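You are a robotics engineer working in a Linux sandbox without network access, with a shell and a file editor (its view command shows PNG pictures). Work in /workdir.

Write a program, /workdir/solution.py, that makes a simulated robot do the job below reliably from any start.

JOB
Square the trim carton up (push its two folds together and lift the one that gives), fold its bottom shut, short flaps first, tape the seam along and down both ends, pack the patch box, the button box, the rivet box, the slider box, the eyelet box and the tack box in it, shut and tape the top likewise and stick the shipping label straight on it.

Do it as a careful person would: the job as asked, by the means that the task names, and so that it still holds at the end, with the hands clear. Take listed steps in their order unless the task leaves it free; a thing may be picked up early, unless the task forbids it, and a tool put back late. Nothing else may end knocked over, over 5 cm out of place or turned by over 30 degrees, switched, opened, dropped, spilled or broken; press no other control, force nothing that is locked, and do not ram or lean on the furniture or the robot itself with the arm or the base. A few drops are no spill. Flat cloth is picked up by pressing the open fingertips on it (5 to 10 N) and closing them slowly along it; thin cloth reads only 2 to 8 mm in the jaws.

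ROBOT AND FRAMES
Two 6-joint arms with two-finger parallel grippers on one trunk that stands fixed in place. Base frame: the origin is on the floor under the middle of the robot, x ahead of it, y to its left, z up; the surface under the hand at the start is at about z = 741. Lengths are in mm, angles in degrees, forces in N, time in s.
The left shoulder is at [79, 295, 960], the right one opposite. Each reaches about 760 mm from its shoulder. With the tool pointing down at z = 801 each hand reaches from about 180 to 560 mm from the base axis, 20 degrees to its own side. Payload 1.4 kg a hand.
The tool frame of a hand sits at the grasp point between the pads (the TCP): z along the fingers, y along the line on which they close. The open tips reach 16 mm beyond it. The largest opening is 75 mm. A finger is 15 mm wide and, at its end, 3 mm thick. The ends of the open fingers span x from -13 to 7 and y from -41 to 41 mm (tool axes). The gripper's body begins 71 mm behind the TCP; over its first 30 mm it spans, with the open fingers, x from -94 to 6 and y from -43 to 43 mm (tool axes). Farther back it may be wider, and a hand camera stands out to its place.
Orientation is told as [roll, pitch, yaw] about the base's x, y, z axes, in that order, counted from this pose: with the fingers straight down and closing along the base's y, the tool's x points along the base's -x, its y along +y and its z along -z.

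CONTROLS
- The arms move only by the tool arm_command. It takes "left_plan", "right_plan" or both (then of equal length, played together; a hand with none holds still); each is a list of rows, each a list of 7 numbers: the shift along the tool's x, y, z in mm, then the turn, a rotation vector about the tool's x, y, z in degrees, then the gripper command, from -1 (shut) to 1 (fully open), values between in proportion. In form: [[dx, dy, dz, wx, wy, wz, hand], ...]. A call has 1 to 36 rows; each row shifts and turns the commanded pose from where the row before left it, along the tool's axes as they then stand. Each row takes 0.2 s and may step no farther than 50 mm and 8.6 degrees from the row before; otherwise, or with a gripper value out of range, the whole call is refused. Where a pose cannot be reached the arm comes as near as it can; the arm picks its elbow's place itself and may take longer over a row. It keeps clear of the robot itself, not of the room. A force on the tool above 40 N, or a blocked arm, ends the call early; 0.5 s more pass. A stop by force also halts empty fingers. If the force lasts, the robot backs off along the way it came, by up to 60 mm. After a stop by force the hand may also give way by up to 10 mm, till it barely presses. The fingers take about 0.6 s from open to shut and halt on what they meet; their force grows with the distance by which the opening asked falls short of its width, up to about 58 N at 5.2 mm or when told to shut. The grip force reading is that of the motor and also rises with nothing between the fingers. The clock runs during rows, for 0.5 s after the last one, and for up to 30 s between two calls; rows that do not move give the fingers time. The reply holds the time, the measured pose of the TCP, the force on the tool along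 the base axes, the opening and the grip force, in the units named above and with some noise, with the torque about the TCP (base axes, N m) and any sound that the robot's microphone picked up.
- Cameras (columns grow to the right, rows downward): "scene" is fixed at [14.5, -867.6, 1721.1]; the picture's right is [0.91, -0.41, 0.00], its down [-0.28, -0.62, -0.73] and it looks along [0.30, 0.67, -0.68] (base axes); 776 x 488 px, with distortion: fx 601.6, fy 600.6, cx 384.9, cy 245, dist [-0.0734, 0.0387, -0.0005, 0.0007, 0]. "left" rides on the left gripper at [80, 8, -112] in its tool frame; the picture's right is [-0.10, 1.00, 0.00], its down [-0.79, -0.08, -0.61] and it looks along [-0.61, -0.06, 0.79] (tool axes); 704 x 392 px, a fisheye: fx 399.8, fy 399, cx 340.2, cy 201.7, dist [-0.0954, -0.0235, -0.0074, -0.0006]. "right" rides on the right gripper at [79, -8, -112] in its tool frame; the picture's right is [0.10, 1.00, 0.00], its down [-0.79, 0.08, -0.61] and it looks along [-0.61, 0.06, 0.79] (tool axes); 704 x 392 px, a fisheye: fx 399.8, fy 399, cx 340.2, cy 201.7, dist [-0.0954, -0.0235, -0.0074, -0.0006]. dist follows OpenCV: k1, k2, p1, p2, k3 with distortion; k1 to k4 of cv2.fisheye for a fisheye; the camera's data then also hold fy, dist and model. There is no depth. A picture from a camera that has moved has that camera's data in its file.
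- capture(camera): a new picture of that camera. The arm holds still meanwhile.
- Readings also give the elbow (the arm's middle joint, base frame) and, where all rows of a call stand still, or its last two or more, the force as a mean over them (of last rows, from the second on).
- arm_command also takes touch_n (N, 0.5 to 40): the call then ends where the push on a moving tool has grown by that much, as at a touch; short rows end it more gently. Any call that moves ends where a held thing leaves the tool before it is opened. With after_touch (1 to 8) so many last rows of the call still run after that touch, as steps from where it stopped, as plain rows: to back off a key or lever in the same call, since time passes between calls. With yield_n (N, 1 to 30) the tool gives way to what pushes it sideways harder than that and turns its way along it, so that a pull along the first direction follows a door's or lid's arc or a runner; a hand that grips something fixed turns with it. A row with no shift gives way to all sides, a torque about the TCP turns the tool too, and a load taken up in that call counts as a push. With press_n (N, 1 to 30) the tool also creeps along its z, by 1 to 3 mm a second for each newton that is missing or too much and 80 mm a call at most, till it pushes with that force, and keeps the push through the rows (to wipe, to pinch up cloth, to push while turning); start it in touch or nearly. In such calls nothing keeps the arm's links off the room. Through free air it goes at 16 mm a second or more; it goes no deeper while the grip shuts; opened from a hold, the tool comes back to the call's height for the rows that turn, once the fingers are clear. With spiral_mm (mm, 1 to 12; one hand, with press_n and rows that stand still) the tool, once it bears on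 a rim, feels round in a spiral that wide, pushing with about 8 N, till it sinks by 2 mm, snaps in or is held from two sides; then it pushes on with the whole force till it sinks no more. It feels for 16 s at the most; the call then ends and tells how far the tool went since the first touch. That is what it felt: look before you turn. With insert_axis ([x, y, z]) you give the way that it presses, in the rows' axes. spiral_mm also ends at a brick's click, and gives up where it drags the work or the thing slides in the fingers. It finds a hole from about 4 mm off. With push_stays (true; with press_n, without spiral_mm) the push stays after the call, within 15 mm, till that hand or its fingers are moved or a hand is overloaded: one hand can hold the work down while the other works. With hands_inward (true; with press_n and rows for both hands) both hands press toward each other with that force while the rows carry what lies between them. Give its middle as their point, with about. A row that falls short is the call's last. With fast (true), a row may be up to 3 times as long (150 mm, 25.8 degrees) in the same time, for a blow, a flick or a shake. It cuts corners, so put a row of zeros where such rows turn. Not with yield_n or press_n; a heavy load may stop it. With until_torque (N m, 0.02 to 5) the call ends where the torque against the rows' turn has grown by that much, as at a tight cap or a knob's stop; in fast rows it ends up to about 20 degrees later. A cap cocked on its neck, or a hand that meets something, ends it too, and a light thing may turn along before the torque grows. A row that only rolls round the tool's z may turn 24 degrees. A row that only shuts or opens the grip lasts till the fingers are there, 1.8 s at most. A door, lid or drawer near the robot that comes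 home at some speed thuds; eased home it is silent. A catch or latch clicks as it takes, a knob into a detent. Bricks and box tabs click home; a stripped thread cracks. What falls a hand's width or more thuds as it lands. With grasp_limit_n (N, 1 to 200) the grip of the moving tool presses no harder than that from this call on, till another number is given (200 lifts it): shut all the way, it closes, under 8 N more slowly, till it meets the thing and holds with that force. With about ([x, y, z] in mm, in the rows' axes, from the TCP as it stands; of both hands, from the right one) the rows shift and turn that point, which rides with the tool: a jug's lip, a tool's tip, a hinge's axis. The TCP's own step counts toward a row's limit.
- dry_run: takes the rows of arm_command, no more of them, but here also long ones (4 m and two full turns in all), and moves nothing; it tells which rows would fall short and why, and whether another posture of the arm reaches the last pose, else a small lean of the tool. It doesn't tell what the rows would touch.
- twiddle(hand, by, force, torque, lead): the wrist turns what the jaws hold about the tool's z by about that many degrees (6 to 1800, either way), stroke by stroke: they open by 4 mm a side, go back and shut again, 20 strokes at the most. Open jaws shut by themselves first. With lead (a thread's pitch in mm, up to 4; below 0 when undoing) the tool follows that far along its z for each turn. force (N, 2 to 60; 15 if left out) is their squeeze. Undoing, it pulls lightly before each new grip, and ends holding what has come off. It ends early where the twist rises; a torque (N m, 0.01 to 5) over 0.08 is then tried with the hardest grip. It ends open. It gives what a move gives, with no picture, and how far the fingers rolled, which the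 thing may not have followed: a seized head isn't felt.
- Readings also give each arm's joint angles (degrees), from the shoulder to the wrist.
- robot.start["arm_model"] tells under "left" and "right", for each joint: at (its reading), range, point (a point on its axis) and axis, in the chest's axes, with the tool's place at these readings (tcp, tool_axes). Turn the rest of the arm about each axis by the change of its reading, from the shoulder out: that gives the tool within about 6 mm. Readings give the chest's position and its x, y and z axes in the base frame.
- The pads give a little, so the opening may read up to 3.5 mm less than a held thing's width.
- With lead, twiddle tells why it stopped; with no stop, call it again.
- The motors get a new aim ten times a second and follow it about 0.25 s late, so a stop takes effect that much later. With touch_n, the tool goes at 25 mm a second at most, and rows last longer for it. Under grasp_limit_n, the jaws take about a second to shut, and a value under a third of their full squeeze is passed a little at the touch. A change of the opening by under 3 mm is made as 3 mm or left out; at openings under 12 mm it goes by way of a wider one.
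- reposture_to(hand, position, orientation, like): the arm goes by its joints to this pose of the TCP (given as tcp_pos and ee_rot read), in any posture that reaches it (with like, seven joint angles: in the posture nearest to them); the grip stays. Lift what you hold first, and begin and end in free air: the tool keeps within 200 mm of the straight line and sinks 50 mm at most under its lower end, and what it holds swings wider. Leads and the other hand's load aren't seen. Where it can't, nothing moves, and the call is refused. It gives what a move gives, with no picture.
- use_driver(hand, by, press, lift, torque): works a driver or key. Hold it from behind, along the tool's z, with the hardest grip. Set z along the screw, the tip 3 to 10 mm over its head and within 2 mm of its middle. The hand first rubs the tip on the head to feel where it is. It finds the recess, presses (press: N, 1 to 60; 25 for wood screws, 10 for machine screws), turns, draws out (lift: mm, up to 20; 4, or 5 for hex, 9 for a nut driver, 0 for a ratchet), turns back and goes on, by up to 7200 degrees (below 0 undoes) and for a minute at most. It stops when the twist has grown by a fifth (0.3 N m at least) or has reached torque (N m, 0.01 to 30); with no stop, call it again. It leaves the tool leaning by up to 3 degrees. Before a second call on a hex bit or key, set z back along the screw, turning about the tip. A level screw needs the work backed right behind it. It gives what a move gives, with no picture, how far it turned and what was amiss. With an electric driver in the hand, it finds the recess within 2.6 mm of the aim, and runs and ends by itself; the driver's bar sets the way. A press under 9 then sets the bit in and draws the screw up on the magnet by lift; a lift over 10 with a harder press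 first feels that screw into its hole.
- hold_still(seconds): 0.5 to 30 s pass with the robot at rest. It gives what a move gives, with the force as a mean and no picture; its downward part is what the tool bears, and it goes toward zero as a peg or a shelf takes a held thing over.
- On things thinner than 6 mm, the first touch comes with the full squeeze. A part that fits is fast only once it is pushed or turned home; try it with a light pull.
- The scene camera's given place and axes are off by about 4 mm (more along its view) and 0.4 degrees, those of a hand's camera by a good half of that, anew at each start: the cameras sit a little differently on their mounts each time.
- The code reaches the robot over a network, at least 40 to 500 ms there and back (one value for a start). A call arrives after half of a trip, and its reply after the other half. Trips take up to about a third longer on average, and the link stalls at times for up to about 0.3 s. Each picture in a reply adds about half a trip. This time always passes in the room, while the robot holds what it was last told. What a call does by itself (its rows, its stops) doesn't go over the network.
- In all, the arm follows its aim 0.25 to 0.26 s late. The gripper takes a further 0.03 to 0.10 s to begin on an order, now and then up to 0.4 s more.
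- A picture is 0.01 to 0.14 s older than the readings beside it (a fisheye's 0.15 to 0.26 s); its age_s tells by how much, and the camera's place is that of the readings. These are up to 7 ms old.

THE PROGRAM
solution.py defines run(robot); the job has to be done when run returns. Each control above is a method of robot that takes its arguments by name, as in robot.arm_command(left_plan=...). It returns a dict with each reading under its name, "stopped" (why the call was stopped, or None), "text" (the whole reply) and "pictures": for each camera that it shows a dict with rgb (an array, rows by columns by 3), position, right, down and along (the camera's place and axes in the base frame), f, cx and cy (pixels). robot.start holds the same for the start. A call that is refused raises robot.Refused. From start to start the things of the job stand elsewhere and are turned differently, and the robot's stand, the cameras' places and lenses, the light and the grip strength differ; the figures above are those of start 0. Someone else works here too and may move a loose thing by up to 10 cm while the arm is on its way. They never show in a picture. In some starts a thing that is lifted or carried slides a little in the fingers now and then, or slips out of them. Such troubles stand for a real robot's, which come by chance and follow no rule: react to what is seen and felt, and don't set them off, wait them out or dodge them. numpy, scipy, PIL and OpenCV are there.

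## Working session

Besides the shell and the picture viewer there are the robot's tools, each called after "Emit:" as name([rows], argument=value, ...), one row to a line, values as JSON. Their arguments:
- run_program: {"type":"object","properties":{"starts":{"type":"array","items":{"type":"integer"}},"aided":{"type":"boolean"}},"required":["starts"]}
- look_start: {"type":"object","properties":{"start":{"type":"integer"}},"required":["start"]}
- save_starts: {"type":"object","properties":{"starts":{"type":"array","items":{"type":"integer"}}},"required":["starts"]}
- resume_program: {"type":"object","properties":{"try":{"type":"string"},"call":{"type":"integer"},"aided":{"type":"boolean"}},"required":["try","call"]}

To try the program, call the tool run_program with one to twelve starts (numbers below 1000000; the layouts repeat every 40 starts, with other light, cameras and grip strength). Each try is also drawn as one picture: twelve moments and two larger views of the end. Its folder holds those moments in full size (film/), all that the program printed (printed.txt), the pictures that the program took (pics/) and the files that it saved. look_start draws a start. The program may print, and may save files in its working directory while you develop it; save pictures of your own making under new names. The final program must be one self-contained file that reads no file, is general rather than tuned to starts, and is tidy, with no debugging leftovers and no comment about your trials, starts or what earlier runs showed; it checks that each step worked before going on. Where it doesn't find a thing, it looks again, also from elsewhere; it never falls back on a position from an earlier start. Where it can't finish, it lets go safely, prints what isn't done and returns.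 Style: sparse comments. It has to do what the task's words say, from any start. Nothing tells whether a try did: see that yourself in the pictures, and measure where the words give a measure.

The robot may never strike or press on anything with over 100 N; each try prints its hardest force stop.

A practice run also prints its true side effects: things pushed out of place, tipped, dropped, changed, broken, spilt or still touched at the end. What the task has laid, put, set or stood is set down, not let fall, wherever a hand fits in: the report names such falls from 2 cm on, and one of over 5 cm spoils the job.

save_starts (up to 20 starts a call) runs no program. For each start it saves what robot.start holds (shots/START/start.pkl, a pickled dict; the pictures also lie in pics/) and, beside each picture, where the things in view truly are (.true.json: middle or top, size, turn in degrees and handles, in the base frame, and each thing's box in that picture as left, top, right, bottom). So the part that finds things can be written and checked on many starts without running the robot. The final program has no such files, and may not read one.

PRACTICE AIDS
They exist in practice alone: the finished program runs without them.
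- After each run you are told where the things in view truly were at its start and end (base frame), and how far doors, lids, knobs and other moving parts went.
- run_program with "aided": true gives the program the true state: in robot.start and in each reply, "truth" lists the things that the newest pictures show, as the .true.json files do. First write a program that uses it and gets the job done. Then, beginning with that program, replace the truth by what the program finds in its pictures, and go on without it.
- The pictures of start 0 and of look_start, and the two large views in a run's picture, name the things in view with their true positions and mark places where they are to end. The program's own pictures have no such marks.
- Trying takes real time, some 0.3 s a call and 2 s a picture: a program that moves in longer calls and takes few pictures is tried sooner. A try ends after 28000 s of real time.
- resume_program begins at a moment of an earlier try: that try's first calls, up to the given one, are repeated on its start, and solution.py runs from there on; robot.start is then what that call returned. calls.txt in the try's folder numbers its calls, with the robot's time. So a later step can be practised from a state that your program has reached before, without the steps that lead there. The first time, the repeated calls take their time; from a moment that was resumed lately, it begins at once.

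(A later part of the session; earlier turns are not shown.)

View /workdir/tmp/a.png

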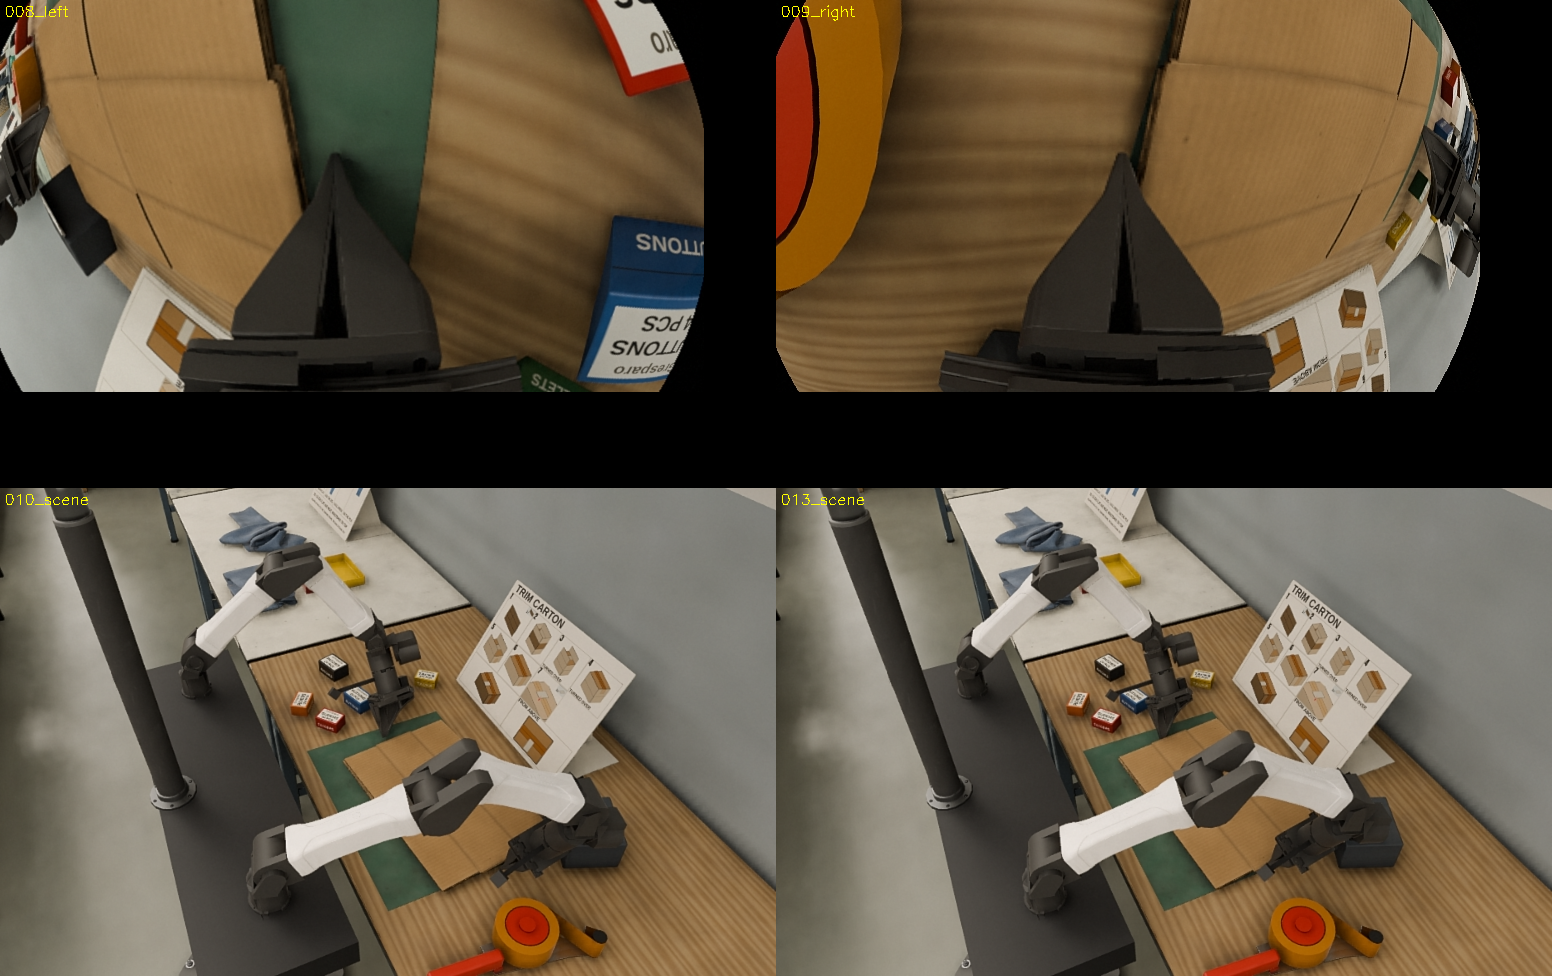

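```bash
cd /workdir; cat >> bot0.py <<'EOF'
_LOG = open("log.txt", "w")
_print = print
def print(*a):
    _print(*a, file=_LOG, flush=True)
EOF
sed -i 's/self.last\["stopped"\] or ""/(self.last["stopped"] or "")[:70]/' bot0.py
cat > t2.py <<'EOF'

def run(robot):
    b = Bot(robot)
    t = b.truth["trim carton"]
    O = V(*t["centre"][:2], 741); yaw = t["yaw"] + 90
    u = rz(yaw) @ V(0, -1, 0); w = rz(yaw) @ V(1, 0, 0)
    P = lambda a, c, h: O + u * a + w * c + EZ * h
    RL = rz(yaw) @ rpy(-35, 0, 0)
    RR = rz(yaw) @ rpy(25, 0, 0)
    tip = lambda p, R: (p - R[:, 2] * 16, R, -1)
    b.go(left=tip(P(-135, -15, 60), RL), right=tip(P(303, -15, 60), RR))
    for h in [15, 10, 5, 0, -5, -10, -15, -20, -25,-15,-10,-5,0]:
        b.go(left=tip(P(-135, -15, h), RL), right=tip(P(303, -15, h), RR), n=2)
    for d in [10, 15, 20, 25, 30]:
        b.go(left=tip(P(-135+d, -15, -3), RL), right=tip(P(303-d, -15, -3), RR), n=2)
    b.snap("right"); b.tell()
    for a in [5, 10, 20, 40, 60]:
        r = 150
        b.go(right=tip(P(120 + r * math.cos(math.radians(a)), -15, (r - a * 0.6) * math.sin(math.radians(a))), RR), step=6)
        b.snap("scene"); b.tell()
    RR = rz(yaw) @ rpy(45, 0, 0)
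    b.go(right=tip(P(120, -15, 110), RR), step=8)
    b.snap("scene"); b.tell()
    RR = rz(yaw) @ rpy(30, -10, 0)
    b.go(right=tip(P(240, -15, 110), RR), step=8)
    b.snap("scene"); b.tell()
    robot.hold_still(seconds=10)
    b.snap("scene"); b.tell()
EOF
cat base.py bot0.py t2.py > solution.py
```

```text
(no output)
```

Emit:
run_program(starts=[0], aided=true)

```text
start 0: the program ran to its end; ended at 46 s after 36 calls; force stops 0; side effects: tc carton is still touched; tc carton right is still touched; picture: runs/006_start0/film.png
truly, at the start (base frame, mm): trim carton middle [466.0, -51.0, 743.0], turned -84.0 degrees; patch box middle [420.0, 376.0, 758.0], turned -73.0 degrees; trim carton inside top [422.0, -55.0, 829.0], turned -84.0 degrees; button box middle [430.0, 225.0, 757.0], turned -72.0 degrees; rivet box middle [296.0, 271.0, 755.0], turned 54.0 degrees; slider box middle [338.0, 183.0, 755.0], turned -52.0 degrees; eyelet box middle [531.0, 209.0, 754.0], turned -103.0 degrees; tack box middle [624.0, 232.0, 754.0], turned -42.0 degrees; shipping label middle [613.0, -339.0, 815.0], turned -113.0 degrees; trim carton left bottom flap middle [373.0, -25.0, 750.0], turned to 0.0 degrees (shut 90.0, open 0.0); trim carton front bottom flap middle [373.0, -60.0, 743.0], turned to 0.0 degrees (shut 90.0, open 0.0); trim carton left wall middle [463.0, -16.0, 750.0], turned to 2.0 degrees (shut 90.0, open 0.0); trim carton back bottom flap middle [391.0, -229.0, 753.0], turned to 0.0 degrees (shut 90.0, open 0.0); trim carton right bottom flap middle [398.0, -264.0, 746.0], turned to -0.0 degrees (shut 90.0, open 0.0); trim carton back wall middle [484.0, -219.0, 753.0], turned to 178.0 degrees (shut 90.0, open 0.0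); trim carton left top flap middle [552.0, -6.0, 750.0], turned to 0.0 degrees (shut 90.0, open 0.0)
truly, at the end (base frame, mm): trim carton middle [463.0, -41.0, 758.0], turned -84.0 degrees; patch box middle [420.0, 376.0, 758.0], turned -73.0 degrees; trim carton inside top [422.0, -37.0, 847.0], turned -84.0 degrees; button box middle [430.0, 225.0, 757.0], turned -72.0 degrees; rivet box middle [296.0, 271.0, 755.0], turned 54.0 degrees; slider box middle [338.0, 183.0, 755.0], turned -52.0 degrees; eyelet box middle [531.0, 209.0, 754.0], turned -103.0 degrees; tack box middle [624.0, 232.0, 754.0], turned -42.0 degrees; shipping label middle [613.0, -339.0, 816.0], turned -113.0 degrees; trim carton left wall middle [460.0, 3.0, 789.0], turned to 21.1 degrees (shut 90.0, open 0.0); trim carton right wall middle [484.0, -236.0, 807.0], turned to 21.1 degrees (shut 90.0, open 0.0); trim carton right bottom flap middle [395.0, -245.0, 811.0], turned to -0.0 degrees (shut 90.0, open 0.0); trim carton left bottom flap middle [371.0, -5.0, 793.0], turned to -0.0 degrees (shut 90.0, open 0.0); trim carton back wall middle [482.0, -192.0, 837.0], turned to 158.9 degrees (shut 90.0, open 0.0); trim carton left top flap middle [549.0, 12.0, 785.0], turned to -1.0 degrees (shut 90.0, open 0.0); trim carton back bottom flap middle [388.0, -201.0, 842.0], turned to -0.0 degrees (shut 90.0, open 0.0)
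truly, parts that move: trim carton left bottom flap turns from 90 (shut) to 0 (open) degrees: 0 at the start, 0 to 0 on the way, -0 at the end; trim carton front bottom flap turns from 90 (shut) to 0 (open) degrees: 0 at the start, 0 to 0 on the way, 0 at the end; trim carton left wall turns from 90 (shut) to 0 (open) degrees: 2 at the start, 2 to 23 on the way, 21.1 at the end; trim carton back bottom flap turns from 90 (shut) to 0 (open) degrees: 0 at the start, 0 to 0 on the way, -0 at the end; trim carton right bottom flap turns from 90 (shut) to 0 (open) degrees: -0 at the start, -0 to -0 on the way, -0 at the end; trim carton back wall turns from 90 (shut) to 0 (open) degrees: 178 at the start, 157 to 178 on the way, 158.9 at the end; trim carton left top flap turns from 90 (shut) to 0 (open) degrees: 0 at the start, -3.4 to 0 on the way, -1 at the end; trim carton right wall turns from 90 (shut) to 0 (open) degrees: 2 at the start, 2 to 23 on the way, 21.1 at the end
```

```bash
cd /workdir; R=$(ls -d runs/* | tail -1); cat $R/log.txt; python3 mont.py tmp/a.png 3 0.7 $(ls $R/pics/*.png | tail -n 9)
```

```text
l 3.0 cmd [436.  91. 814.] [-35.   0.   6.] err [-2.2  3.7  2.4] [ 0.6 -0.2  0. ] F [-4.1, 0.6, 0.0] w 0.0  
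r 3.0 cmd [ 483. -361.  816.] [25.  0.  6.] err [ 0.6 -1.5  0.7] [-0.4 -0.1  0.2] F [-7.2, 3.0, 0.7] w 0.0  
l 3.9 cmd [436.  91. 769.] [-35.   0.   6.] err [3.1 2.2 4. ] [ 0.4 -1.   0.1] F [-2.6, 0.3, 1.9] w 0.0  
r 3.9 cmd [ 483. -361.  771.] [25.  0.  6.] err [ 4.3 -3.8  5.3] [-0.5 -0.6  0.1] F [1.8, -0.6, 0.3] w 0.0  
l 4.9 cmd [436.  91. 764.] [-35.   0.   6.] err [3.2 1.6 5.6] [ 0.4 -1.1  0.1] F [0.2, -0.5, 2.7] w 0.0  
r 4.9 cmd [ 483. -361.  766.] [25.  0.  6.] err [ 1.5 -2.7  4. ] [-0.5 -0.3  0.2] F [1.1, -0.1, 0.6] w 0.0  
l 5.8 cmd [436.  91. 759.] [-35.   0.   6.] err [2.8 1.6 4.5] [ 0.4 -0.9  0.1] F [-0.5, 0.2, 1.7] w 0.0  
r 5.8 cmd [ 483. -361.  761.] [25.  0.  6.] err [ 0.1 -3.   3.7] [-0.5 -0.3  0.1] F [0.3, 0.6, 0.8] w 0.0  
l 6.8 cmd [436.  91. 754.] [-35.   0.   6.] err [2.9 2.  5.2] [ 0.5 -0.8  0.2] F [1.7, 0.3, 0.1] w 0.0  
r 6.8 cmd [ 483. -361.  756.] [25.  0.  6.] err [ 1.3 -2.2  6. ] [-0.6 -0.5  0.2] F [-2.2, -0.2, 1.6] w 0.0  
l 7.7 cmd [436.  91. 749.] [-35.   0.   6.] err [2.4 1.8 9.6] [ 0.4 -0.7  0.1] F [-2.5, 1.5, 3.7] w 0.0  
r 7.7 cmd [ 483. -361.  751.] [25.  0.  6.] err [-0.8 -1.6  5.6] [-0.4  0.1  0.2] F [-3.8, 1.0, 0.8] w 0.0  
l 8.7 cmd [436.  91. 744.] [-35.   0.   6.] err [ 2.3  1.7 14.4] [-0.1 -0.5  0.1] F [-2.9, 2.1, 4.3] w 0.0  
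r 8.7 cmd [ 483. -361.  746.] [25.  0.  6.] err [ 1.3 -2.5  8. ] [-0.5 -0.5  0.2] F [-0.3, -0.1, 2.7] w 0.0  
l 9.6 cmd [436.  91. 739.] [-35.   0.   6.] err [ 2.2  1.6 19.1] [-0.3 -0.3  0.2] F [-4.6, 3.8, 8.0] w 0.0  
r 9.6 cmd [ 483. -361.  741.] [25.  0.  6.] err [ 1.4 -2.4 12.3] [-0.5 -0.5  0.2] F [-1.7, 0.7, 3.7] w 0.0  
l 10.6 cmd [436.  91. 734.] [-35.   0.   6.] err [ 2.3  1.9 23.7] [-1.3  0.2  0.3] F [-4.7, 5.3, 9.3] w 0.0  
r 10.6 cmd [ 483. -361.  736.] [25.  0.  6.] err [ 1.8 -2.6 16.6] [-0.4 -0.5  0.1] F [-3.5, 0.5, 4.3] w 0.0  
l 11.6 cmd [436.  91. 729.] [-35.   0.   6.] err [ 2.6  1.8 28. ] [-1.9  0.4  0.4] F [-3.9, 6.3, 11.8] w 0.0  
r 11.6 cmd [ 483. -361.  731.] [25.  0.  6.] err [ 2.4 -2.4 21.1] [-0.3 -0.7  0.1] F [1.1, -1.0, 7.2] w 0.0  
l 12.5 cmd [436.  91. 739.] [-35.   0.   6.] err [ 2.7  2.  19. ] [-1.9  0.4  0.4] F [-0.5, 4.8, 7.5] w 0.0  
r 12.5 cmd [ 483. -361.  741.] [25.  0.  6.] err [ 1.7 -2.2 12.4] [-0.2 -0.5  0.1] F [-0.8, -0.2, 5.4] w 0.0  
l 13.5 cmd [436.  91. 744.] [-35.   0.   6.] err [ 2.7  2.  14.2] [-1.9  0.4  0.4] F [1.3, 3.0, 6.8] w 0.0  
r 13.5 cmd [ 483. -361.  746.] [25.  0.  6.] err [ 1.4 -2.   7.8] [-0.2 -0.4  0.1] F [-0.7, -0.5, 4.2] w 0.0  
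l 14.4 cmd [436.  91. 749.] [-35.   0.   6.] err [ 2.7  1.6 10. ] [-1.5  0.3  0.5] F [1.5, 3.7, 5.0] w 0.0  
r 14.4 cmd [ 483. -361.  751.] [25.  0.  6.] err [ 1.3 -2.   3.1] [-0.2 -0.4  0.1] F [-2.9, 1.6, 2.0] w 0.0  
l 15.4 cmd [436.  91. 754.] [-35.   0.   6.] err [2.8 1.7 5.3] [-1.4  0.3  0.5] F [1.1, 2.9, 2.8] w 0.0  
r 15.4 cmd [ 483. -361.  756.] [25.  0.  6.] err [-0.1 -1.2 -1. ] [-0.1 -0.   0.1] F [-4.9, 2.0, 1.0] w 0.0  
l 16.3 cmd [437.  81. 751.] [-35.   0.   6.] err [ 1.7 10.1  7.7] [-0.3  1.   1.1] F [-3.8, 6.5, 6.4] w 0.0  
r 16.3 cmd [ 482. -351.  753.] [25.  0.  6.] err [ 1.9 -7.5  1.5] [-0.3 -0.5 -0.2] F [4.2, -2.7, 2.0] w 0.0  
l 17.3 cmd [438.  76. 751.] [-35.   0.   6.] err [ 1.2 14.   7.9] [0.2 1.2 1.5] F [-1.8, 6.9, 5.9] w 0.0  
r 17.3 cmd [ 482. -346.  753.] [25.  0.  6.] err [ 2.4 -9.9  1.4] [-0.7 -0.6 -0.3] F [4.9, -4.2, 2.0] w 0.0  
l 18.4 cmd [438.  71. 751.] [-35.   0.   6.] err [2.2 4.9 8.1] [ 0.  -0.3  0.3] F [-5.7, 3.4, 4.7] w 0.0  
r 18.4 cmd [ 481. -341.  753.] [25.  0.  6.] err [  2.5 -11.8   1.5] [-0.9 -0.6 -0.2] F [4.4, -3.8, 0.9] w 0.0  
l 19.3 cmd [439.  66. 751.] [-35.   0.   6.] err [1.5 6.7 8.3] [ 0.1 -0.3  0.3] F [-0.6, 4.0, 3.4] w 0.0  
r 19.3 cmd [ 481. -336.  753.] [25.  0.  6.] err [  2.9 -14.8   1.4] [-1.1 -0.6 -0.6] F [3.2, -4.7, 1.4] w 0.0  
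l 20.3 cmd [439.  61. 751.] [-35.   0.   6.] err [ 1.6 10.5  8.1] [0.5 0.4 0.8] F [-4.0, 5.8, 4.5] w 0.0  
r 20.3 cmd [ 480. -331.  753.] [25.  0.  6.] err [  3.5 -17.8   1.5] [-1.4 -0.6 -1.4] F [4.1, -5.3, 1.6] w 0.0  
    [463.0, -52.0, 743.0] -83.0 0 {'bbf': 0.0, 'bw': 178.0, 'fbf': 0.0, 'lbf': 0.0, 'ltf': 0.0, 'lw': 2.0, 'rbf': -0.0, 'rtf': -0.0, 'rw': 2.0}
r 21.5 cmd [ 480. -327.  768.] [25.  0.  6.] err [  2.2 -20.8 -11.3] [-2.3 -0.6 -1.3] F [0.6, -4.6, -1.3] w 0.0  
    [463.0, -52.0, 743.0] -84.0 0 {'bbf': 0.0, 'bw': 178.0, 'fbf': 0.0, 'lbf': 0.0, 'ltf': 0.0, 'lw': 2.0, 'rbf': -0.0, 'rtf': -0.0, 'rw': 2.0}
r 22.8 cmd [ 480. -326.  781.] [25.  0.  6.] err [  3.  -21.5 -12.8] [-3.  -0.9 -0.8] F [1.3, -3.7, -1.9] w 0.0  
    [463.0, -52.0, 746.0] -84.0 2 {'bbf': 0.0, 'bw': 178.0, 'fbf': 0.0, 'lbf': 0.0, 'ltf': 0.0, 'lw': 2.0, 'rbf': -0.0, 'rtf': -0.0, 'rw': 2.0}
r 24.2 cmd [ 479. -319.  803.] [25.  0.  6.] err [  5.1 -26.  -13.3] [-3.6 -1.5 -0.3] F [0.6, -5.5, -1.8] w 0.0  
    [464.0, -52.0, 753.0] -83.0 5 {'bbf': 0.0, 'bw': 178.0, 'fbf': 0.0, 'lbf': 0.0, 'ltf': 0.0, 'lw': 2.0, 'rbf': -0.0, 'rtf': -0.0, 'rw': 2.0}
r 26.5 cmd [ 476. -293.  836.] [25.  0.  6.] err [ 11.3 -44.6 -16.5] [-7.  -2.8 -0.4] F [5.0, -10.3, -0.5] w 0.0  
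    [464.0, -51.0, 762.0] -83.0 9 {'bbf': 0.0, 'bw': 178.0, 'fbf': 0.0, 'lbf': 0.0, 'ltf': 0.0, 'lw': 2.0, 'rbf': -0.0, 'rtf': -0.0, 'rw': 2.0}
r 28.7 cmd [ 472. -253.  854.] [25.  0.  6.] err [ 15.7 -76.5 -21.6] [-12.5  -3.7  -1.4] F [1.5, -14.7, -2.4] w 0.0  
    [464.0, -49.0, 765.0] -83.0 10 {'bbf': 0.0, 'bw': 175.3, 'fbf': 0.0, 'lbf': 0.0, 'ltf': -3.4, 'lw': 4.7, 'rbf': -0.0, 'rtf': -0.0, 'rw': 4.7}
r 31.2 cmd [ 465. -183.  862.] [45.  0.  6.] err [  24.4 -126.9  -33.6] [-27.2  -6.7  -2. ] F [2.1, -25.3, 2.5] w 0.0  
    [465.0, -41.0, 749.0] -83.0 3 {'bbf': -0.0, 'bw': 157.0, 'fbf': 0.0, 'lbf': -0.0, 'ltf': -1.3, 'lw': 23.0, 'rbf': -0.0, 'rtf': -0.0, 'rw': 23.0}
r 34.9 cmd [ 475. -299.  865.] [ 30. -10.   6.] err [  5.3 -20.8 -13.4] [-5.1 -0.8 -0.2] F [2.1, -3.6, -0.6] w 0.0  
    [463.0, -41.0, 758.0] -84.0 6 {'bbf': -0.0, 'bw': 158.9, 'fbf': 0.0, 'lbf': -0.0, 'ltf': -1.0, 'lw': 21.1, 'rbf': -0.0, 'rtf': -0.0, 'rw': 21.1}
    [463.0, -41.0, 758.0] -84.0 6 {'bbf': -0.0, 'bw': 158.9, 'fbf': 0.0, 'lbf': -0.0, 'ltf': -1.0, 'lw': 21.1, 'rbf': -0.0, 'rtf': -0.0, 'rw': 21.1}
```

View /workdir/tmp/a.png

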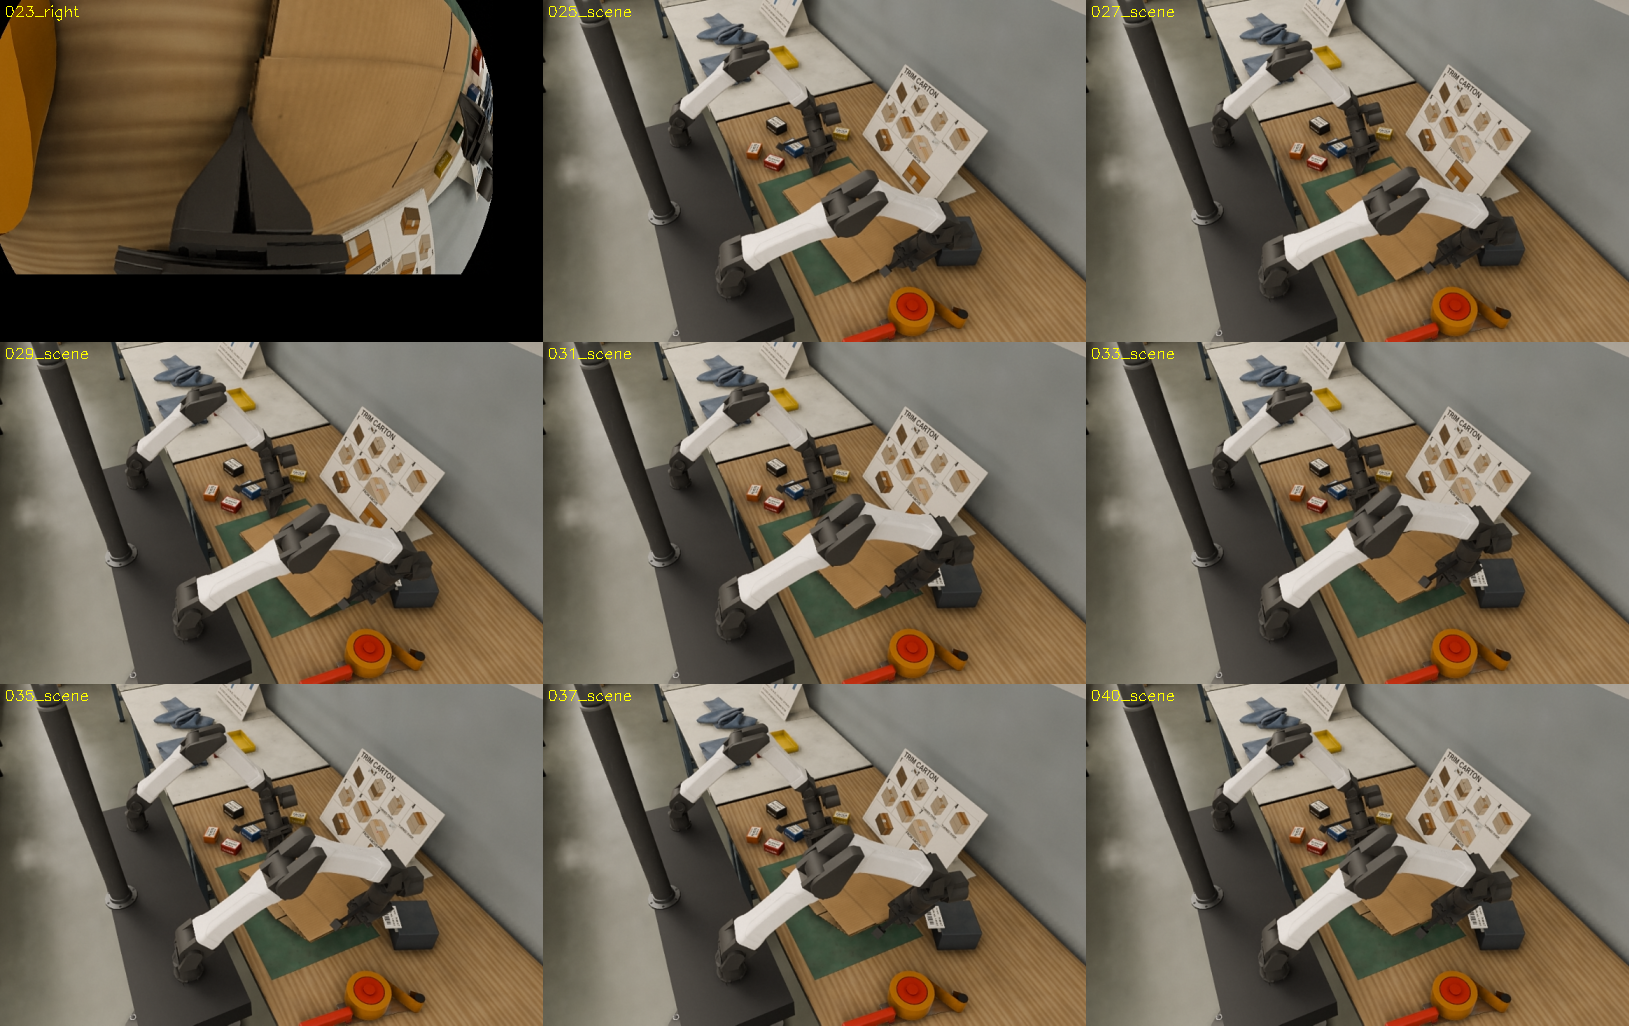

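```bash
cd /workdir; tail -12 runs/006_start0/calls.txt | tr '\n' ';'
cat > t3.py <<'EOF'

def run(robot):
    b = Bot(robot)
    print(list(robot.start))
    O = V(466,-51, 741); yaw = 6
    u = rz(yaw) @ V(0, -1, 0); w = rz(yaw) @ V(1, 0, 0)
    P = lambda a, c, h: O + u * a + w * c + EZ * h
    RL = rz(yaw) @ rpy(-35, 0, 0)
    tip = lambda p, R: (p - R[:, 2] * 16, R, -1)
    RR = rz(yaw) @ rpy(45, 0, 0)
    b.cmd["left"] = tip(P(-105, -15, -3), RL)[:2]
    b.cmd["right"] = tip(P(120, -15, 110), RR)[:2]
    b.snap("left"); b.snap("right"); b.tell()
    b.go(right=tip(P(130, -15, 150), RR), step=8)
    b.snap("left"); b.tell()
    b.go(right=tip(P(100, -15, 150), RR), step=8)
    b.snap("left"); b.tell()
    b.go(right=tip(P(60, -15, 130), RR), step=8)
    b.snap("left"); b.tell()
    b.snap("scene"); b.tell()
    RR = rz(yaw) @ rpy(20, -15, 0)
    b.go(right=tip(P(330, -30, 130), RR), step=8)
    b.snap("scene"); b.tell()
    robot.hold_still(seconds=10)
    b.snap("scene"); b.tell()
EOF
cat base.py bot0.py t3.py > solution.py
```

```text
25 24.2 s arm_command;26 24.3 s capture;27 26.5 s arm_command;28 26.5 s capture;29 28.7 s arm_command;30 28.8 s capture;31 31.2 s arm_command;32 31.2 s capture;33 34.9 s arm_command;34 34.9 s capture;35 45.5 s hold_still;36 45.6 s capture;
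```

Emit:
resume_program(try="runs/006_start0", call=31, aided=true)

```text
start 0: the program ran to its end; ended at 55 s after 13 calls; force stops 0; side effects: tc carton is still touched; picture: runs/007_start0/film.png
truly, at the start (base frame, mm): trim carton middle [466.0, -51.0, 743.0], turned -84.0 degrees; patch box middle [420.0, 376.0, 758.0], turned -73.0 degrees; trim carton inside top [422.0, -55.0, 829.0], turned -84.0 degrees; button box middle [430.0, 225.0, 757.0], turned -72.0 degrees; rivet box middle [296.0, 271.0, 755.0], turned 54.0 degrees; slider box middle [338.0, 183.0, 755.0], turned -52.0 degrees; eyelet box middle [531.0, 209.0, 754.0], turned -103.0 degrees; tack box middle [624.0, 232.0, 754.0], turned -42.0 degrees; shipping label middle [613.0, -339.0, 815.0], turned -113.0 degrees; trim carton left bottom flap middle [373.0, -25.0, 750.0], turned to 0.0 degrees (shut 90.0, open 0.0); trim carton front bottom flap middle [373.0, -60.0, 743.0], turned to 0.0 degrees (shut 90.0, open 0.0); trim carton left wall middle [463.0, -16.0, 750.0], turned to 2.0 degrees (shut 90.0, open 0.0); trim carton back bottom flap middle [391.0, -229.0, 753.0], turned to 0.0 degrees (shut 90.0, open 0.0); trim carton right bottom flap middle [398.0, -264.0, 746.0], turned to -0.0 degrees (shut 90.0, open 0.0); trim carton back wall middle [484.0, -219.0, 753.0], turned to 178.0 degrees (shut 90.0, open 0.0); trim carton left top flap middle [552.0, -6.0, 750.0], turned to 0.0 degrees (shut 90.0, open 0.0)
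truly, at the end (base frame, mm): trim carton middle [462.0, -48.0, 743.0], turned -84.0 degrees; patch box middle [420.0, 376.0, 758.0], turned -73.0 degrees; trim carton inside top [418.0, -53.0, 829.0], turned -84.0 degrees; button box middle [430.0, 225.0, 757.0], turned -72.0 degrees; rivet box middle [296.0, 271.0, 755.0], turned 54.0 degrees; slider box middle [338.0, 183.0, 755.0], turned -52.0 degrees; eyelet box middle [531.0, 209.0, 754.0], turned -103.0 degrees; tack box middle [624.0, 232.0, 754.0], turned -42.0 degrees; shipping label middle [614.0, -339.0, 813.0], turned -113.0 degrees; trim carton left wall middle [458.0, -4.0, 784.0], turned to 26.3 degrees (shut 90.0, open 0.0); trim carton left bottom flap middle [368.0, -13.0, 784.0], turned to -0.0 degrees (shut 90.0, open 0.0); trim carton left top flap middle [547.0, 6.0, 785.0], turned to -0.8 degrees (shut 90.0, open 0.0); trim carton front bottom flap middle [369.0, -58.0, 743.0], turned to 0.7 degrees (shut 90.0, open 0.0); red tape gun middle [408.0, -498.0, 769.0], turned -6.0 degrees; trim carton right wall middle [483.0, -244.0, 781.0], turned to 26.3 degrees (shut 90.0, open 0.0); trim carton right bottom flap middle [393.0, -254.0, 780.0], turned to -0.2 degrees (shut 90.0, open 0.0)
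truly, parts that move: trim carton left bottom flap turns from 90 (shut) to 0 (open) degrees: 0 at the start, 0 to 0 on the way, -0 at the end; trim carton front bottom flap turns from 90 (shut) to 0 (open) degrees: 0 at the start, 0 to 0.7 on the way, 0.7 at the end; trim carton left wall turns from 90 (shut) to 0 (open) degrees: 2 at the start, 2 to 85.2 on the way, 26.3 at the end; trim carton back bottom flap turns from 90 (shut) to 0 (open) degrees: 0 at the start, 0 to 0 on the way, 0 at the end; trim carton right bottom flap turns from 90 (shut) to 0 (open) degrees: -0 at the start, -0.2 to -0 on the way, -0.2 at the end; trim carton back wall turns from 90 (shut) to 0 (open) degrees: 178 at the start, 94.8 to 178 on the way, 138.2 at the end; trim carton left top flap turns from 90 (shut) to 0 (open) degrees: 0 at the start, -3.4 to 0 on the way, -0.8 at the end; trim carton right wall turns from 90 (shut) to 0 (open) degrees: 2 at the start, 2 to 85.2 on the way, 26.3 at the end
```

```bash
cd /workdir; R=$(ls -d runs/* | tail -1); cat $R/log.txt; python3 mont.py tmp/a.png 3 0.7 $(ls $R/pics/*.png | tail -n 8)
```

```text
['stopped', 'text', 'time_s', 'left_tcp_pos', 'left_ee_rot', 'left_force', 'left_torque', 'left_grip_width', 'left_finger_force', 'left_joint angles', 'left_elbow', 'right_tcp_pos', 'right_ee_rot', 'right_force', 'right_torque', 'right_grip_width', 'right_finger_force', 'right_joint angles', 'right_elbow', "right joints allow a turn about the tool's z of", 'chest position', 'chest axes', 'truth', 'pictures', 'arm_model']
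    [465.0, -41.0, 749.0] -83.0 3 {'bw': 157.0, 'lbf': -0.0, 'ltf': -1.3, 'lw': 23.0, 'rbf': -0.0, 'rtf': -3.4, 'rw': 23.0}
r 33.1 cmd [ 466. -193.  902.] [45.  0.  6.] err [ 1.5 -8.1 -2.5] [-3.  -2.   0.8] F [-4.0, -1.1, 0.8] w 0.0  
    [465.0, -41.0, 755.0] -83.0 3 {'bw': 104.9, 'lbf': -0.0, 'ltf': -0.8, 'lw': 75.1, 'rbf': -0.2, 'rtf': 0.7, 'rw': 75.1}
r 34.6 cmd [ 463. -163.  902.] [45.  0.  6.] err [ 2.4 -9.6 -7.5] [-2.  -0.1 -0.4] F [5.2, -3.0, 1.0] w 0.0  
    [465.0, -41.0, 755.0] -83.0 3 {'bw': 94.8, 'fbf': 0.6, 'lbf': -0.0, 'ltf': -0.8, 'lw': 85.2, 'rbf': -0.2, 'rtf': 0.7, 'rw': 85.2}
r 36.4 cmd [ 459. -123.  882.] [45.  0.  6.] err [  5.6 -13.4  -1.9] [-2.1 -0.7 -1.1] F [2.9, -6.1, 3.1] w 0.0  
    [464.0, -25.0, 809.0] -82.0 31 {'bw': 138.2, 'fbf': 0.6, 'lbf': -0.0, 'ltf': -0.8, 'lw': 41.8, 'rbf': -0.2, 'rtf': 1.0, 'rw': 41.8}
    [464.0, -25.0, 809.0] -82.0 31 {'bw': 138.2, 'fbf': 0.6, 'lbf': -0.0, 'ltf': -0.8, 'lw': 41.8, 'rbf': -0.2, 'rtf': 1.0, 'rw': 41.8}
r 44.0 cmd [ 467. -388.  886.] [ 20. -15.   6.] err [-2.3  3.1 -4.5] [0.7 0.7 0. ] F [1.3, -0.5, -0.8] w 0.0  
    [462.0, -45.0, 743.0] -84.0 0 {'bw': 138.2, 'fbf': 0.7, 'lbf': -0.0, 'ltf': -0.8, 'lw': 25.8, 'rbf': -0.2, 'rtf': 1.0, 'rw': 25.8}
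    [462.0, -48.0, 743.0] -84.0 0 {'bw': 138.2, 'fbf': 0.7, 'lbf': -0.0, 'ltf': -0.8, 'lw': 26.3, 'rbf': -0.2, 'rtf': 1.0, 'rw': 26.3}
```

View /workdir/tmp/a.png

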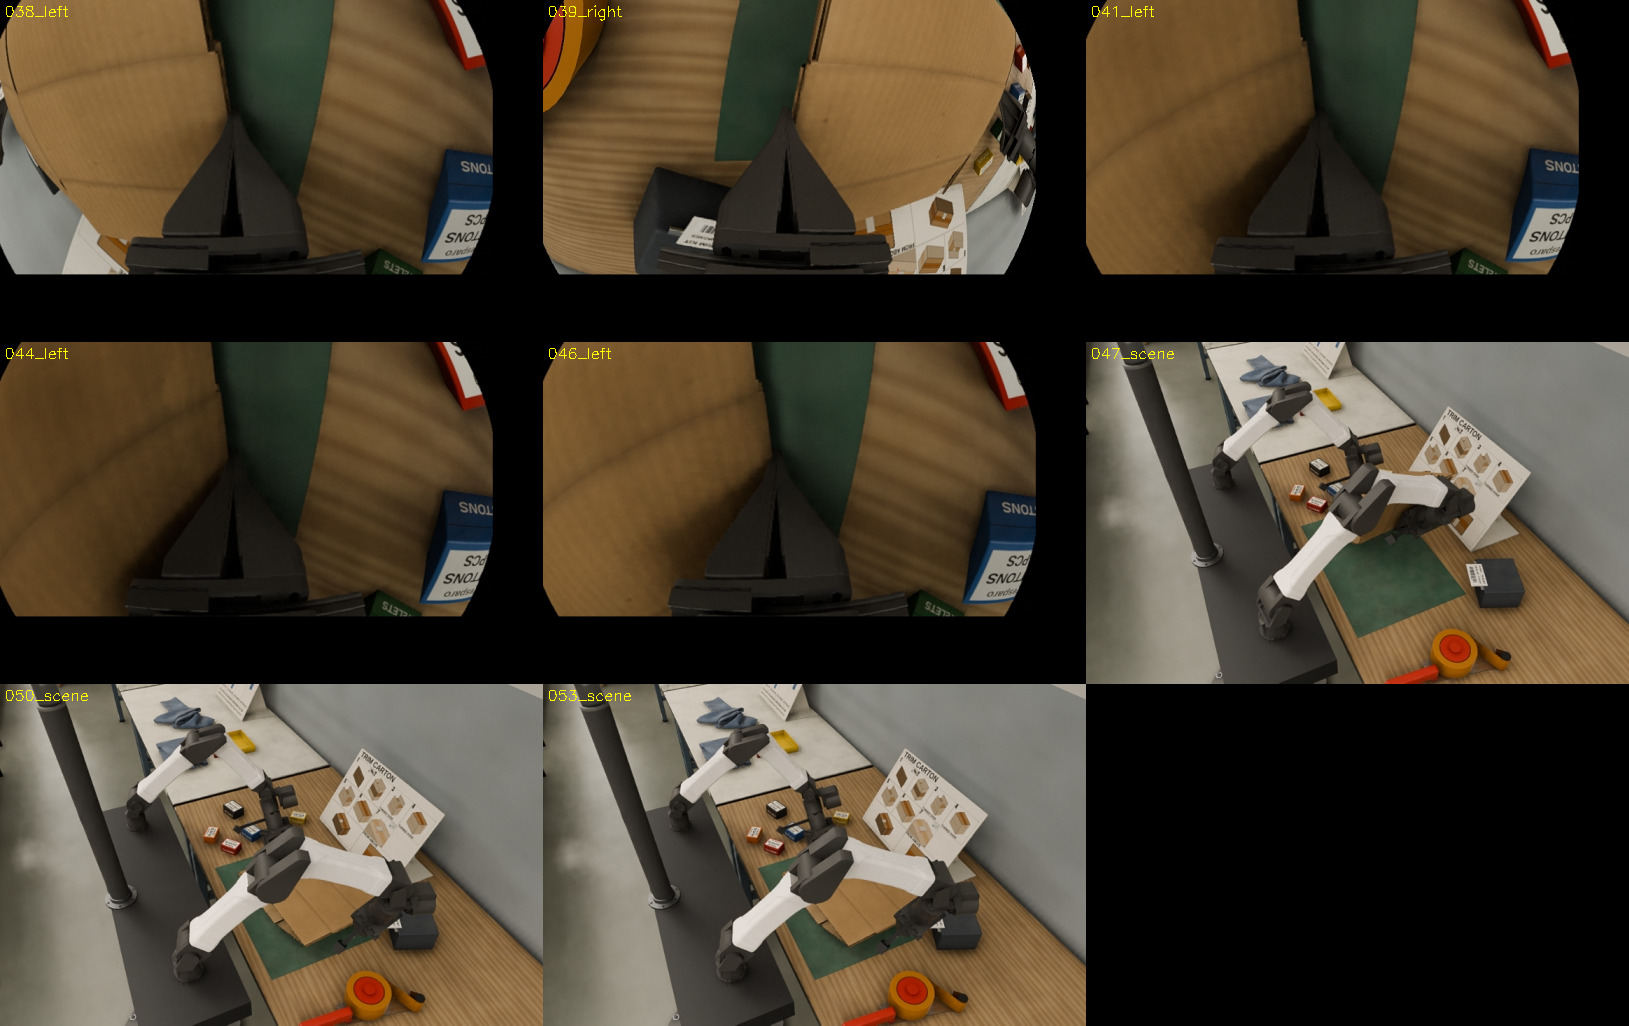

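```bash
cd /workdir; python3 - <<'EOF'
s=open('bot0.py').read()
s=s.replace('''            if self.last["stopped"]:
                break
''','''            self.truth.update({t["name"]: t for t in self.last.get("truth", [])})
            if self.last["stopped"]:
                break
''')
s=s.replace('''        return self.last

    def go(''','''        if self.truth: self.tell()
        return self.last

    def hold(self, t):
        self.last = self.r.hold_still(seconds=t)
        self.truth.update({t["name"]: t for t in self.last.get("truth", [])})
        self.tell()

    def go(''')
s=s.replace('''        print("   ", t.get("trim carton", {}).get("centre"), t.get("trim carton", {}).get("yaw"), t.get("trim carton", {}).get("tilt"), {"".join(w[0] for w in n.split()[2:]): v["now"] for n, v in sorted(t.items()) if "now" in v})''','''        cur = {x["name"] for x in self.last.get("truth", [])}
        print("   ", t.get("trim carton", {}).get("centre"), t.get("trim carton", {}).get("yaw"), t.get("trim carton", {}).get("tilt"), " ".join("%s=%.0f" % ("".join(w[0] for w in n.split()[2:]), v["now"]) for n, v in sorted(t.items()) if "now" in v and n in cur and abs(v["now"]) > 1.5))''')
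s=s.replace('''print(s[0], "%.1f" % self.last["time_s"], "cmd", self.cmd[s][0].round(0), to_rpy(self.cmd[s][1]).round(0), "err", (p - self.cmd[s][0]).round(1), rotvec(R @ self.cmd[s][1].T).round(1), "F", self.last[s + "_force"], "w", self.last[s + "_grip_width"],''','''print(s[0], "%.0f" % self.last["time_s"], I(self.cmd[s][0]), I(to_rpy(self.cmd[s][1])), "e", I(p - self.cmd[s][0]), I(rotvec(R @ self.cmd[s][1].T)), "F", I(self.last[s + "_force"]), "w", self.last[s + "_grip_width"],''')
s+='''
def I(v):
    return ",".join("%d" % round(x) for x in v)
tip = lambda p, R, g=-1: (p - R[:, 2] * 16, R, g)
'''
open('bot0.py','w').write(s)
EOF
cat > t2.py <<'EOF'

def run(robot):
    b = Bot(robot)
    t = b.truth["trim carton"]
    O = V(*t["centre"][:2], 741); yaw = t["yaw"] + 90
    u = rz(yaw) @ V(0, -1, 0); w = rz(yaw) @ V(1, 0, 0)
    P = lambda a, c, h: O + u * a + w * c + EZ * h
    RL = rz(yaw) @ rpy(-45, 0, 0)
    RR = rz(yaw) @ rpy(35, 0, 0)
    b.go(left=tip(P(-135, -5, 70), RL), right=tip(P(305, -5, 70), RR))
    b.go(left=tip(P(-135, -5, -10), RL), right=tip(P(305, -5, -7), RR), step=15)
    b.go(left=tip(P(-115, -5, -10), RL), right=tip(P(265, -5, -3), RR), step=8)
    b.snap("scene"); b.snap("right")
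    for a in [10, 20, 35, 50, 70, 88]:
        r = 150 if a < 30 else 158
        b.go(right=tip(P(120 + r * math.cos(math.radians(a)), -5, 8 + r * math.sin(math.radians(a))), rz(yaw) @ rpy(35+a/4, 0, 0)), step=6)
    b.snap("scene")
    b.go(left=tip(P(-160, -5, 60), RL))
    b.snap("scene")
    RL = rz(yaw) @ rpy(0, -45, -30)
    b.go(left=tip(P(-160, -170, 60), RL))
    b.go(left=tip(P(-40, -170, 40), RL))
    b.go(left=tip(P(-20, -110, 20), RL))
    b.go(left=tip(P(-20, -110, -20), RL), step=8)
    b.snap("scene")
EOF
cat base.py bot0.py t2.py > solution.py
```

```text
(no output)
```

Emit:
run_program(starts=[7], aided=true)

```text
start 7: the program ran to its end; ended at 30 s after 19 calls; force stops 0; side effects: tc carton left is still touched; picture: runs/008_start7/film.png
truly, at the start (base frame, mm): trim carton middle [406.0, -35.0, 743.0], turned -93.0 degrees; patch box middle [633.0, 15.0, 759.0], turned -124.0 degrees; trim carton inside top [361.0, -33.0, 829.0], turned -93.0 degrees; button box middle [359.0, 185.0, 757.0], turned 148.0 degrees; rivet box middle [633.0, 206.0, 755.0], turned -108.0 degrees; slider box middle [594.0, 301.0, 755.0], turned -48.0 degrees; eyelet box middle [635.0, -131.0, 754.0], turned 81.0 degrees; tack box middle [361.0, 346.0, 754.0], turned 72.0 degrees; shipping label middle [516.0, -414.0, 815.0], turned -85.0 degrees; trim carton front bottom flap middle [312.0, -30.0, 743.0], turned to 0.0 degrees (shut 90.0, open 0.0); trim carton left bottom flap middle [318.0, 5.0, 750.0], turned to 0.0 degrees (shut 90.0, open 0.0); trim carton left wall middle [408.0, 1.0, 750.0], turned to 2.0 degrees (shut 90.0, open 0.0); trim carton back bottom flap middle [305.0, -200.0, 753.0], turned to 0.0 degrees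 (shut 90.0, open 0.0); trim carton back wall middle [398.0, -204.0, 753.0], turned to 178.0 degrees (shut 90.0, open 0.0); trim carton right bottom flap middle [307.0, -235.0, 746.0], turned to -0.0 degrees (shut 90.0, open 0.0); trim carton right wall middle [397.0, -240.0, 746.0], turned to 2.0 degrees (shut 90.0, open 0.0)
truly, at the end (base frame, mm): trim carton middle [367.0, -14.0, 743.0], turned -77.0 degrees; patch box middle [633.0, 15.0, 759.0], turned -124.0 degrees; trim carton inside top [323.0, -24.0, 829.0], turned -77.0 degrees; button box middle [359.0, 185.0, 757.0], turned 148.0 degrees; rivet box middle [633.0, 206.0, 755.0], turned -108.0 degrees; slider box middle [594.0, 301.0, 755.0], turned -48.0 degrees; eyelet box middle [635.0, -131.0, 754.0], turned 81.0 degrees; tack box middle [361.0, 346.0, 754.0], turned 72.0 degrees; shipping label middle [516.0, -414.0, 815.0], turned -85.0 degrees; trim carton left wall middle [359.0, 20.0, 750.0], turned to 2.0 degrees (shut 90.0, open 0.0); trim carton left top flap middle [447.0, 40.0, 749.0], turned to 0.1 degrees (shut 90.0, open 0.0); trim carton left bottom flap middle [271.0, 0.0, 749.0], turned to 0.1 degrees (shut 90.0, open 0.0); trim carton front top flap middle [458.0, 7.0, 743.0], turned to 0.1 degrees (shut 90.0, open 0.0); trim carton front bottom flap middle [275.0, -35.0, 743.0], turned to 0.1 degrees (shut 90.0, open 0.0); trim carton back wall middle [404.0, -180.0, 753.0], turned to 178.0 degrees (shut 90.0, open 0.0); trim carton right wall middle [412.0, -214.0, 746.0], turned to 2.0 degrees (shut 90.0, open 0.0)
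truly, parts that move: trim carton front bottom flap turns from 90 (shut) to 0 (open) degrees: 0 at the start, 0 to 0.2 on the way, 0.1 at the end; trim carton left bottom flap turns from 90 (shut) to 0 (open) degrees: 0 at the start, 0 to 0.1 on the way, 0.1 at the end; trim carton left wall turns from 90 (shut) to 0 (open) degrees: 2 at the start, 2 to 83.8 on the way, 2 at the end; trim carton back bottom flap turns from 90 (shut) to 0 (open) degrees: 0 at the start, 0 to 0 on the way, 0 at the end; trim carton back wall turns from 90 (shut) to 0 (open) degrees: 178 at the start, 96.2 to 178 on the way, 178 at the end; trim carton right bottom flap turns from 90 (shut) to 0 (open) degrees: -0 at the start, -0 to -0 on the way, -0 at the end; trim carton right wall turns from 90 (shut) to 0 (open) degrees: 2 at the start, 2 to 83.8 on the way, 2 at the end; trim carton right top flap turns from 90 (shut) to 0 (open) degrees: -0 at the start, -0 to -0 on the way, -0 at the end
```

```bash
cd /workdir; R=$(ls -d runs/* | tail -1); cat $R/log.txt; python3 mont.py tmp/a.png 2 0.8 $(ls $R/pics/*scene.png | tail -n 4)
```

```text
l 2 409,111,822 -45,0,-3 e -1,-1,2 0,0,0 F -4,-1,1 w 0.0  
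r 2 385,-348,824 35,0,-3 e 0,0,0 -1,0,0 F -4,2,0 w 0.0  
    [406.0, -35.0, 743.0] -93.0 0 bw=178 lw=2 rw=2
l 4 409,111,742 -45,0,-3 e 0,-1,5 0,0,0 F -1,-1,4 w 0.0  
r 4 385,-348,747 35,0,-3 e 2,-2,10 0,0,0 F -2,0,6 w 0.0  
    [406.0, -35.0, 743.0] -93.0 0 bw=178 lw=2 rw=2
l 7 408,91,742 -45,0,-3 e 2,2,5 0,-1,0 F -3,3,2 w 0.0  
r 7 387,-309,751 35,0,-3 e 2,-34,6 -5,0,-1 F -3,-13,10 w 0.0  
    [406.0, -35.0, 743.0] -93.0 0 bw=178 lw=2 rw=2
r 10 386,-312,788 38,0,-3 e -2,-12,-12 -4,0,1 F 1,-3,-2 w 0.0  
    [406.0, -29.0, 746.0] -93.0 2 bw=178 lw=2 rw=2
r 12 387,-306,813 40,0,-3 e -1,-17,-13 -5,0,1 F -1,-3,-1 w 0.0  
    [406.0, -29.0, 753.0] -93.0 5 bw=178 lw=2 rw=2
r 14 387,-295,851 44,0,-3 e 0,-22,-15 -6,-1,1 F -1,-5,-1 w 0.0  
    [406.0, -27.0, 764.0] -93.0 10 bw=178 lw=2 rw=2
r 16 389,-268,881 48,0,-3 e 4,-39,-19 -9,-3,1 F 0,-12,1 w 0.0  
    [408.0, -21.0, 771.0] -92.0 14 bw=178 lw=2 rw=2
r 19 391,-221,907 53,0,-3 e 6,-11,1 -1,-1,-1 F 2,-5,3 w 0.0  
    [410.0, -21.0, 744.0] -93.0 1 bw=117 lw=63 rw=63
r 21 394,-173,916 57,0,-3 e 5,-2,10 2,0,-1 F 2,-3,4 w 0.0  
    [411.0, -22.0, 745.0] -93.0 1 bw=96 lw=84 rw=84
l 23 410,136,812 -45,0,-3 e -2,5,-10 1,1,0 F 1,0,-3 w 0.0  
    [407.0, 17.0, 773.0] -94.0 13 bw=99 lw=81 rw=81
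l 26 235,140,812 0,-45,-33 e 59,1,-1 -9,19,4 F 3,0,-1 w 0.0  
    [352.0, 9.0, 743.0] -76.0 0 bw=159 lw=21 rw=21
l 26 229,20,792 0,-45,-33 e 61,102,20 -9,18,3 F 0,1,0 w 0.0  
    [352.0, 9.0, 743.0] -76.0 0 bw=159 lw=21 rw=21
l 28 288,-3,772 0,-45,-33 e 57,100,8 -9,18,3 F -2,3,3 w 0.0  
    [352.0, 9.0, 743.0] -76.0 0 bw=161 lw=19 rw=19
l 30 288,-3,732 0,-45,-33 e 70,75,39 -15,13,1 F -1,4,14 w 0.0  
    [367.0, -14.0, 743.0] -77.0 0 bw=178 lw=2 rw=2
```

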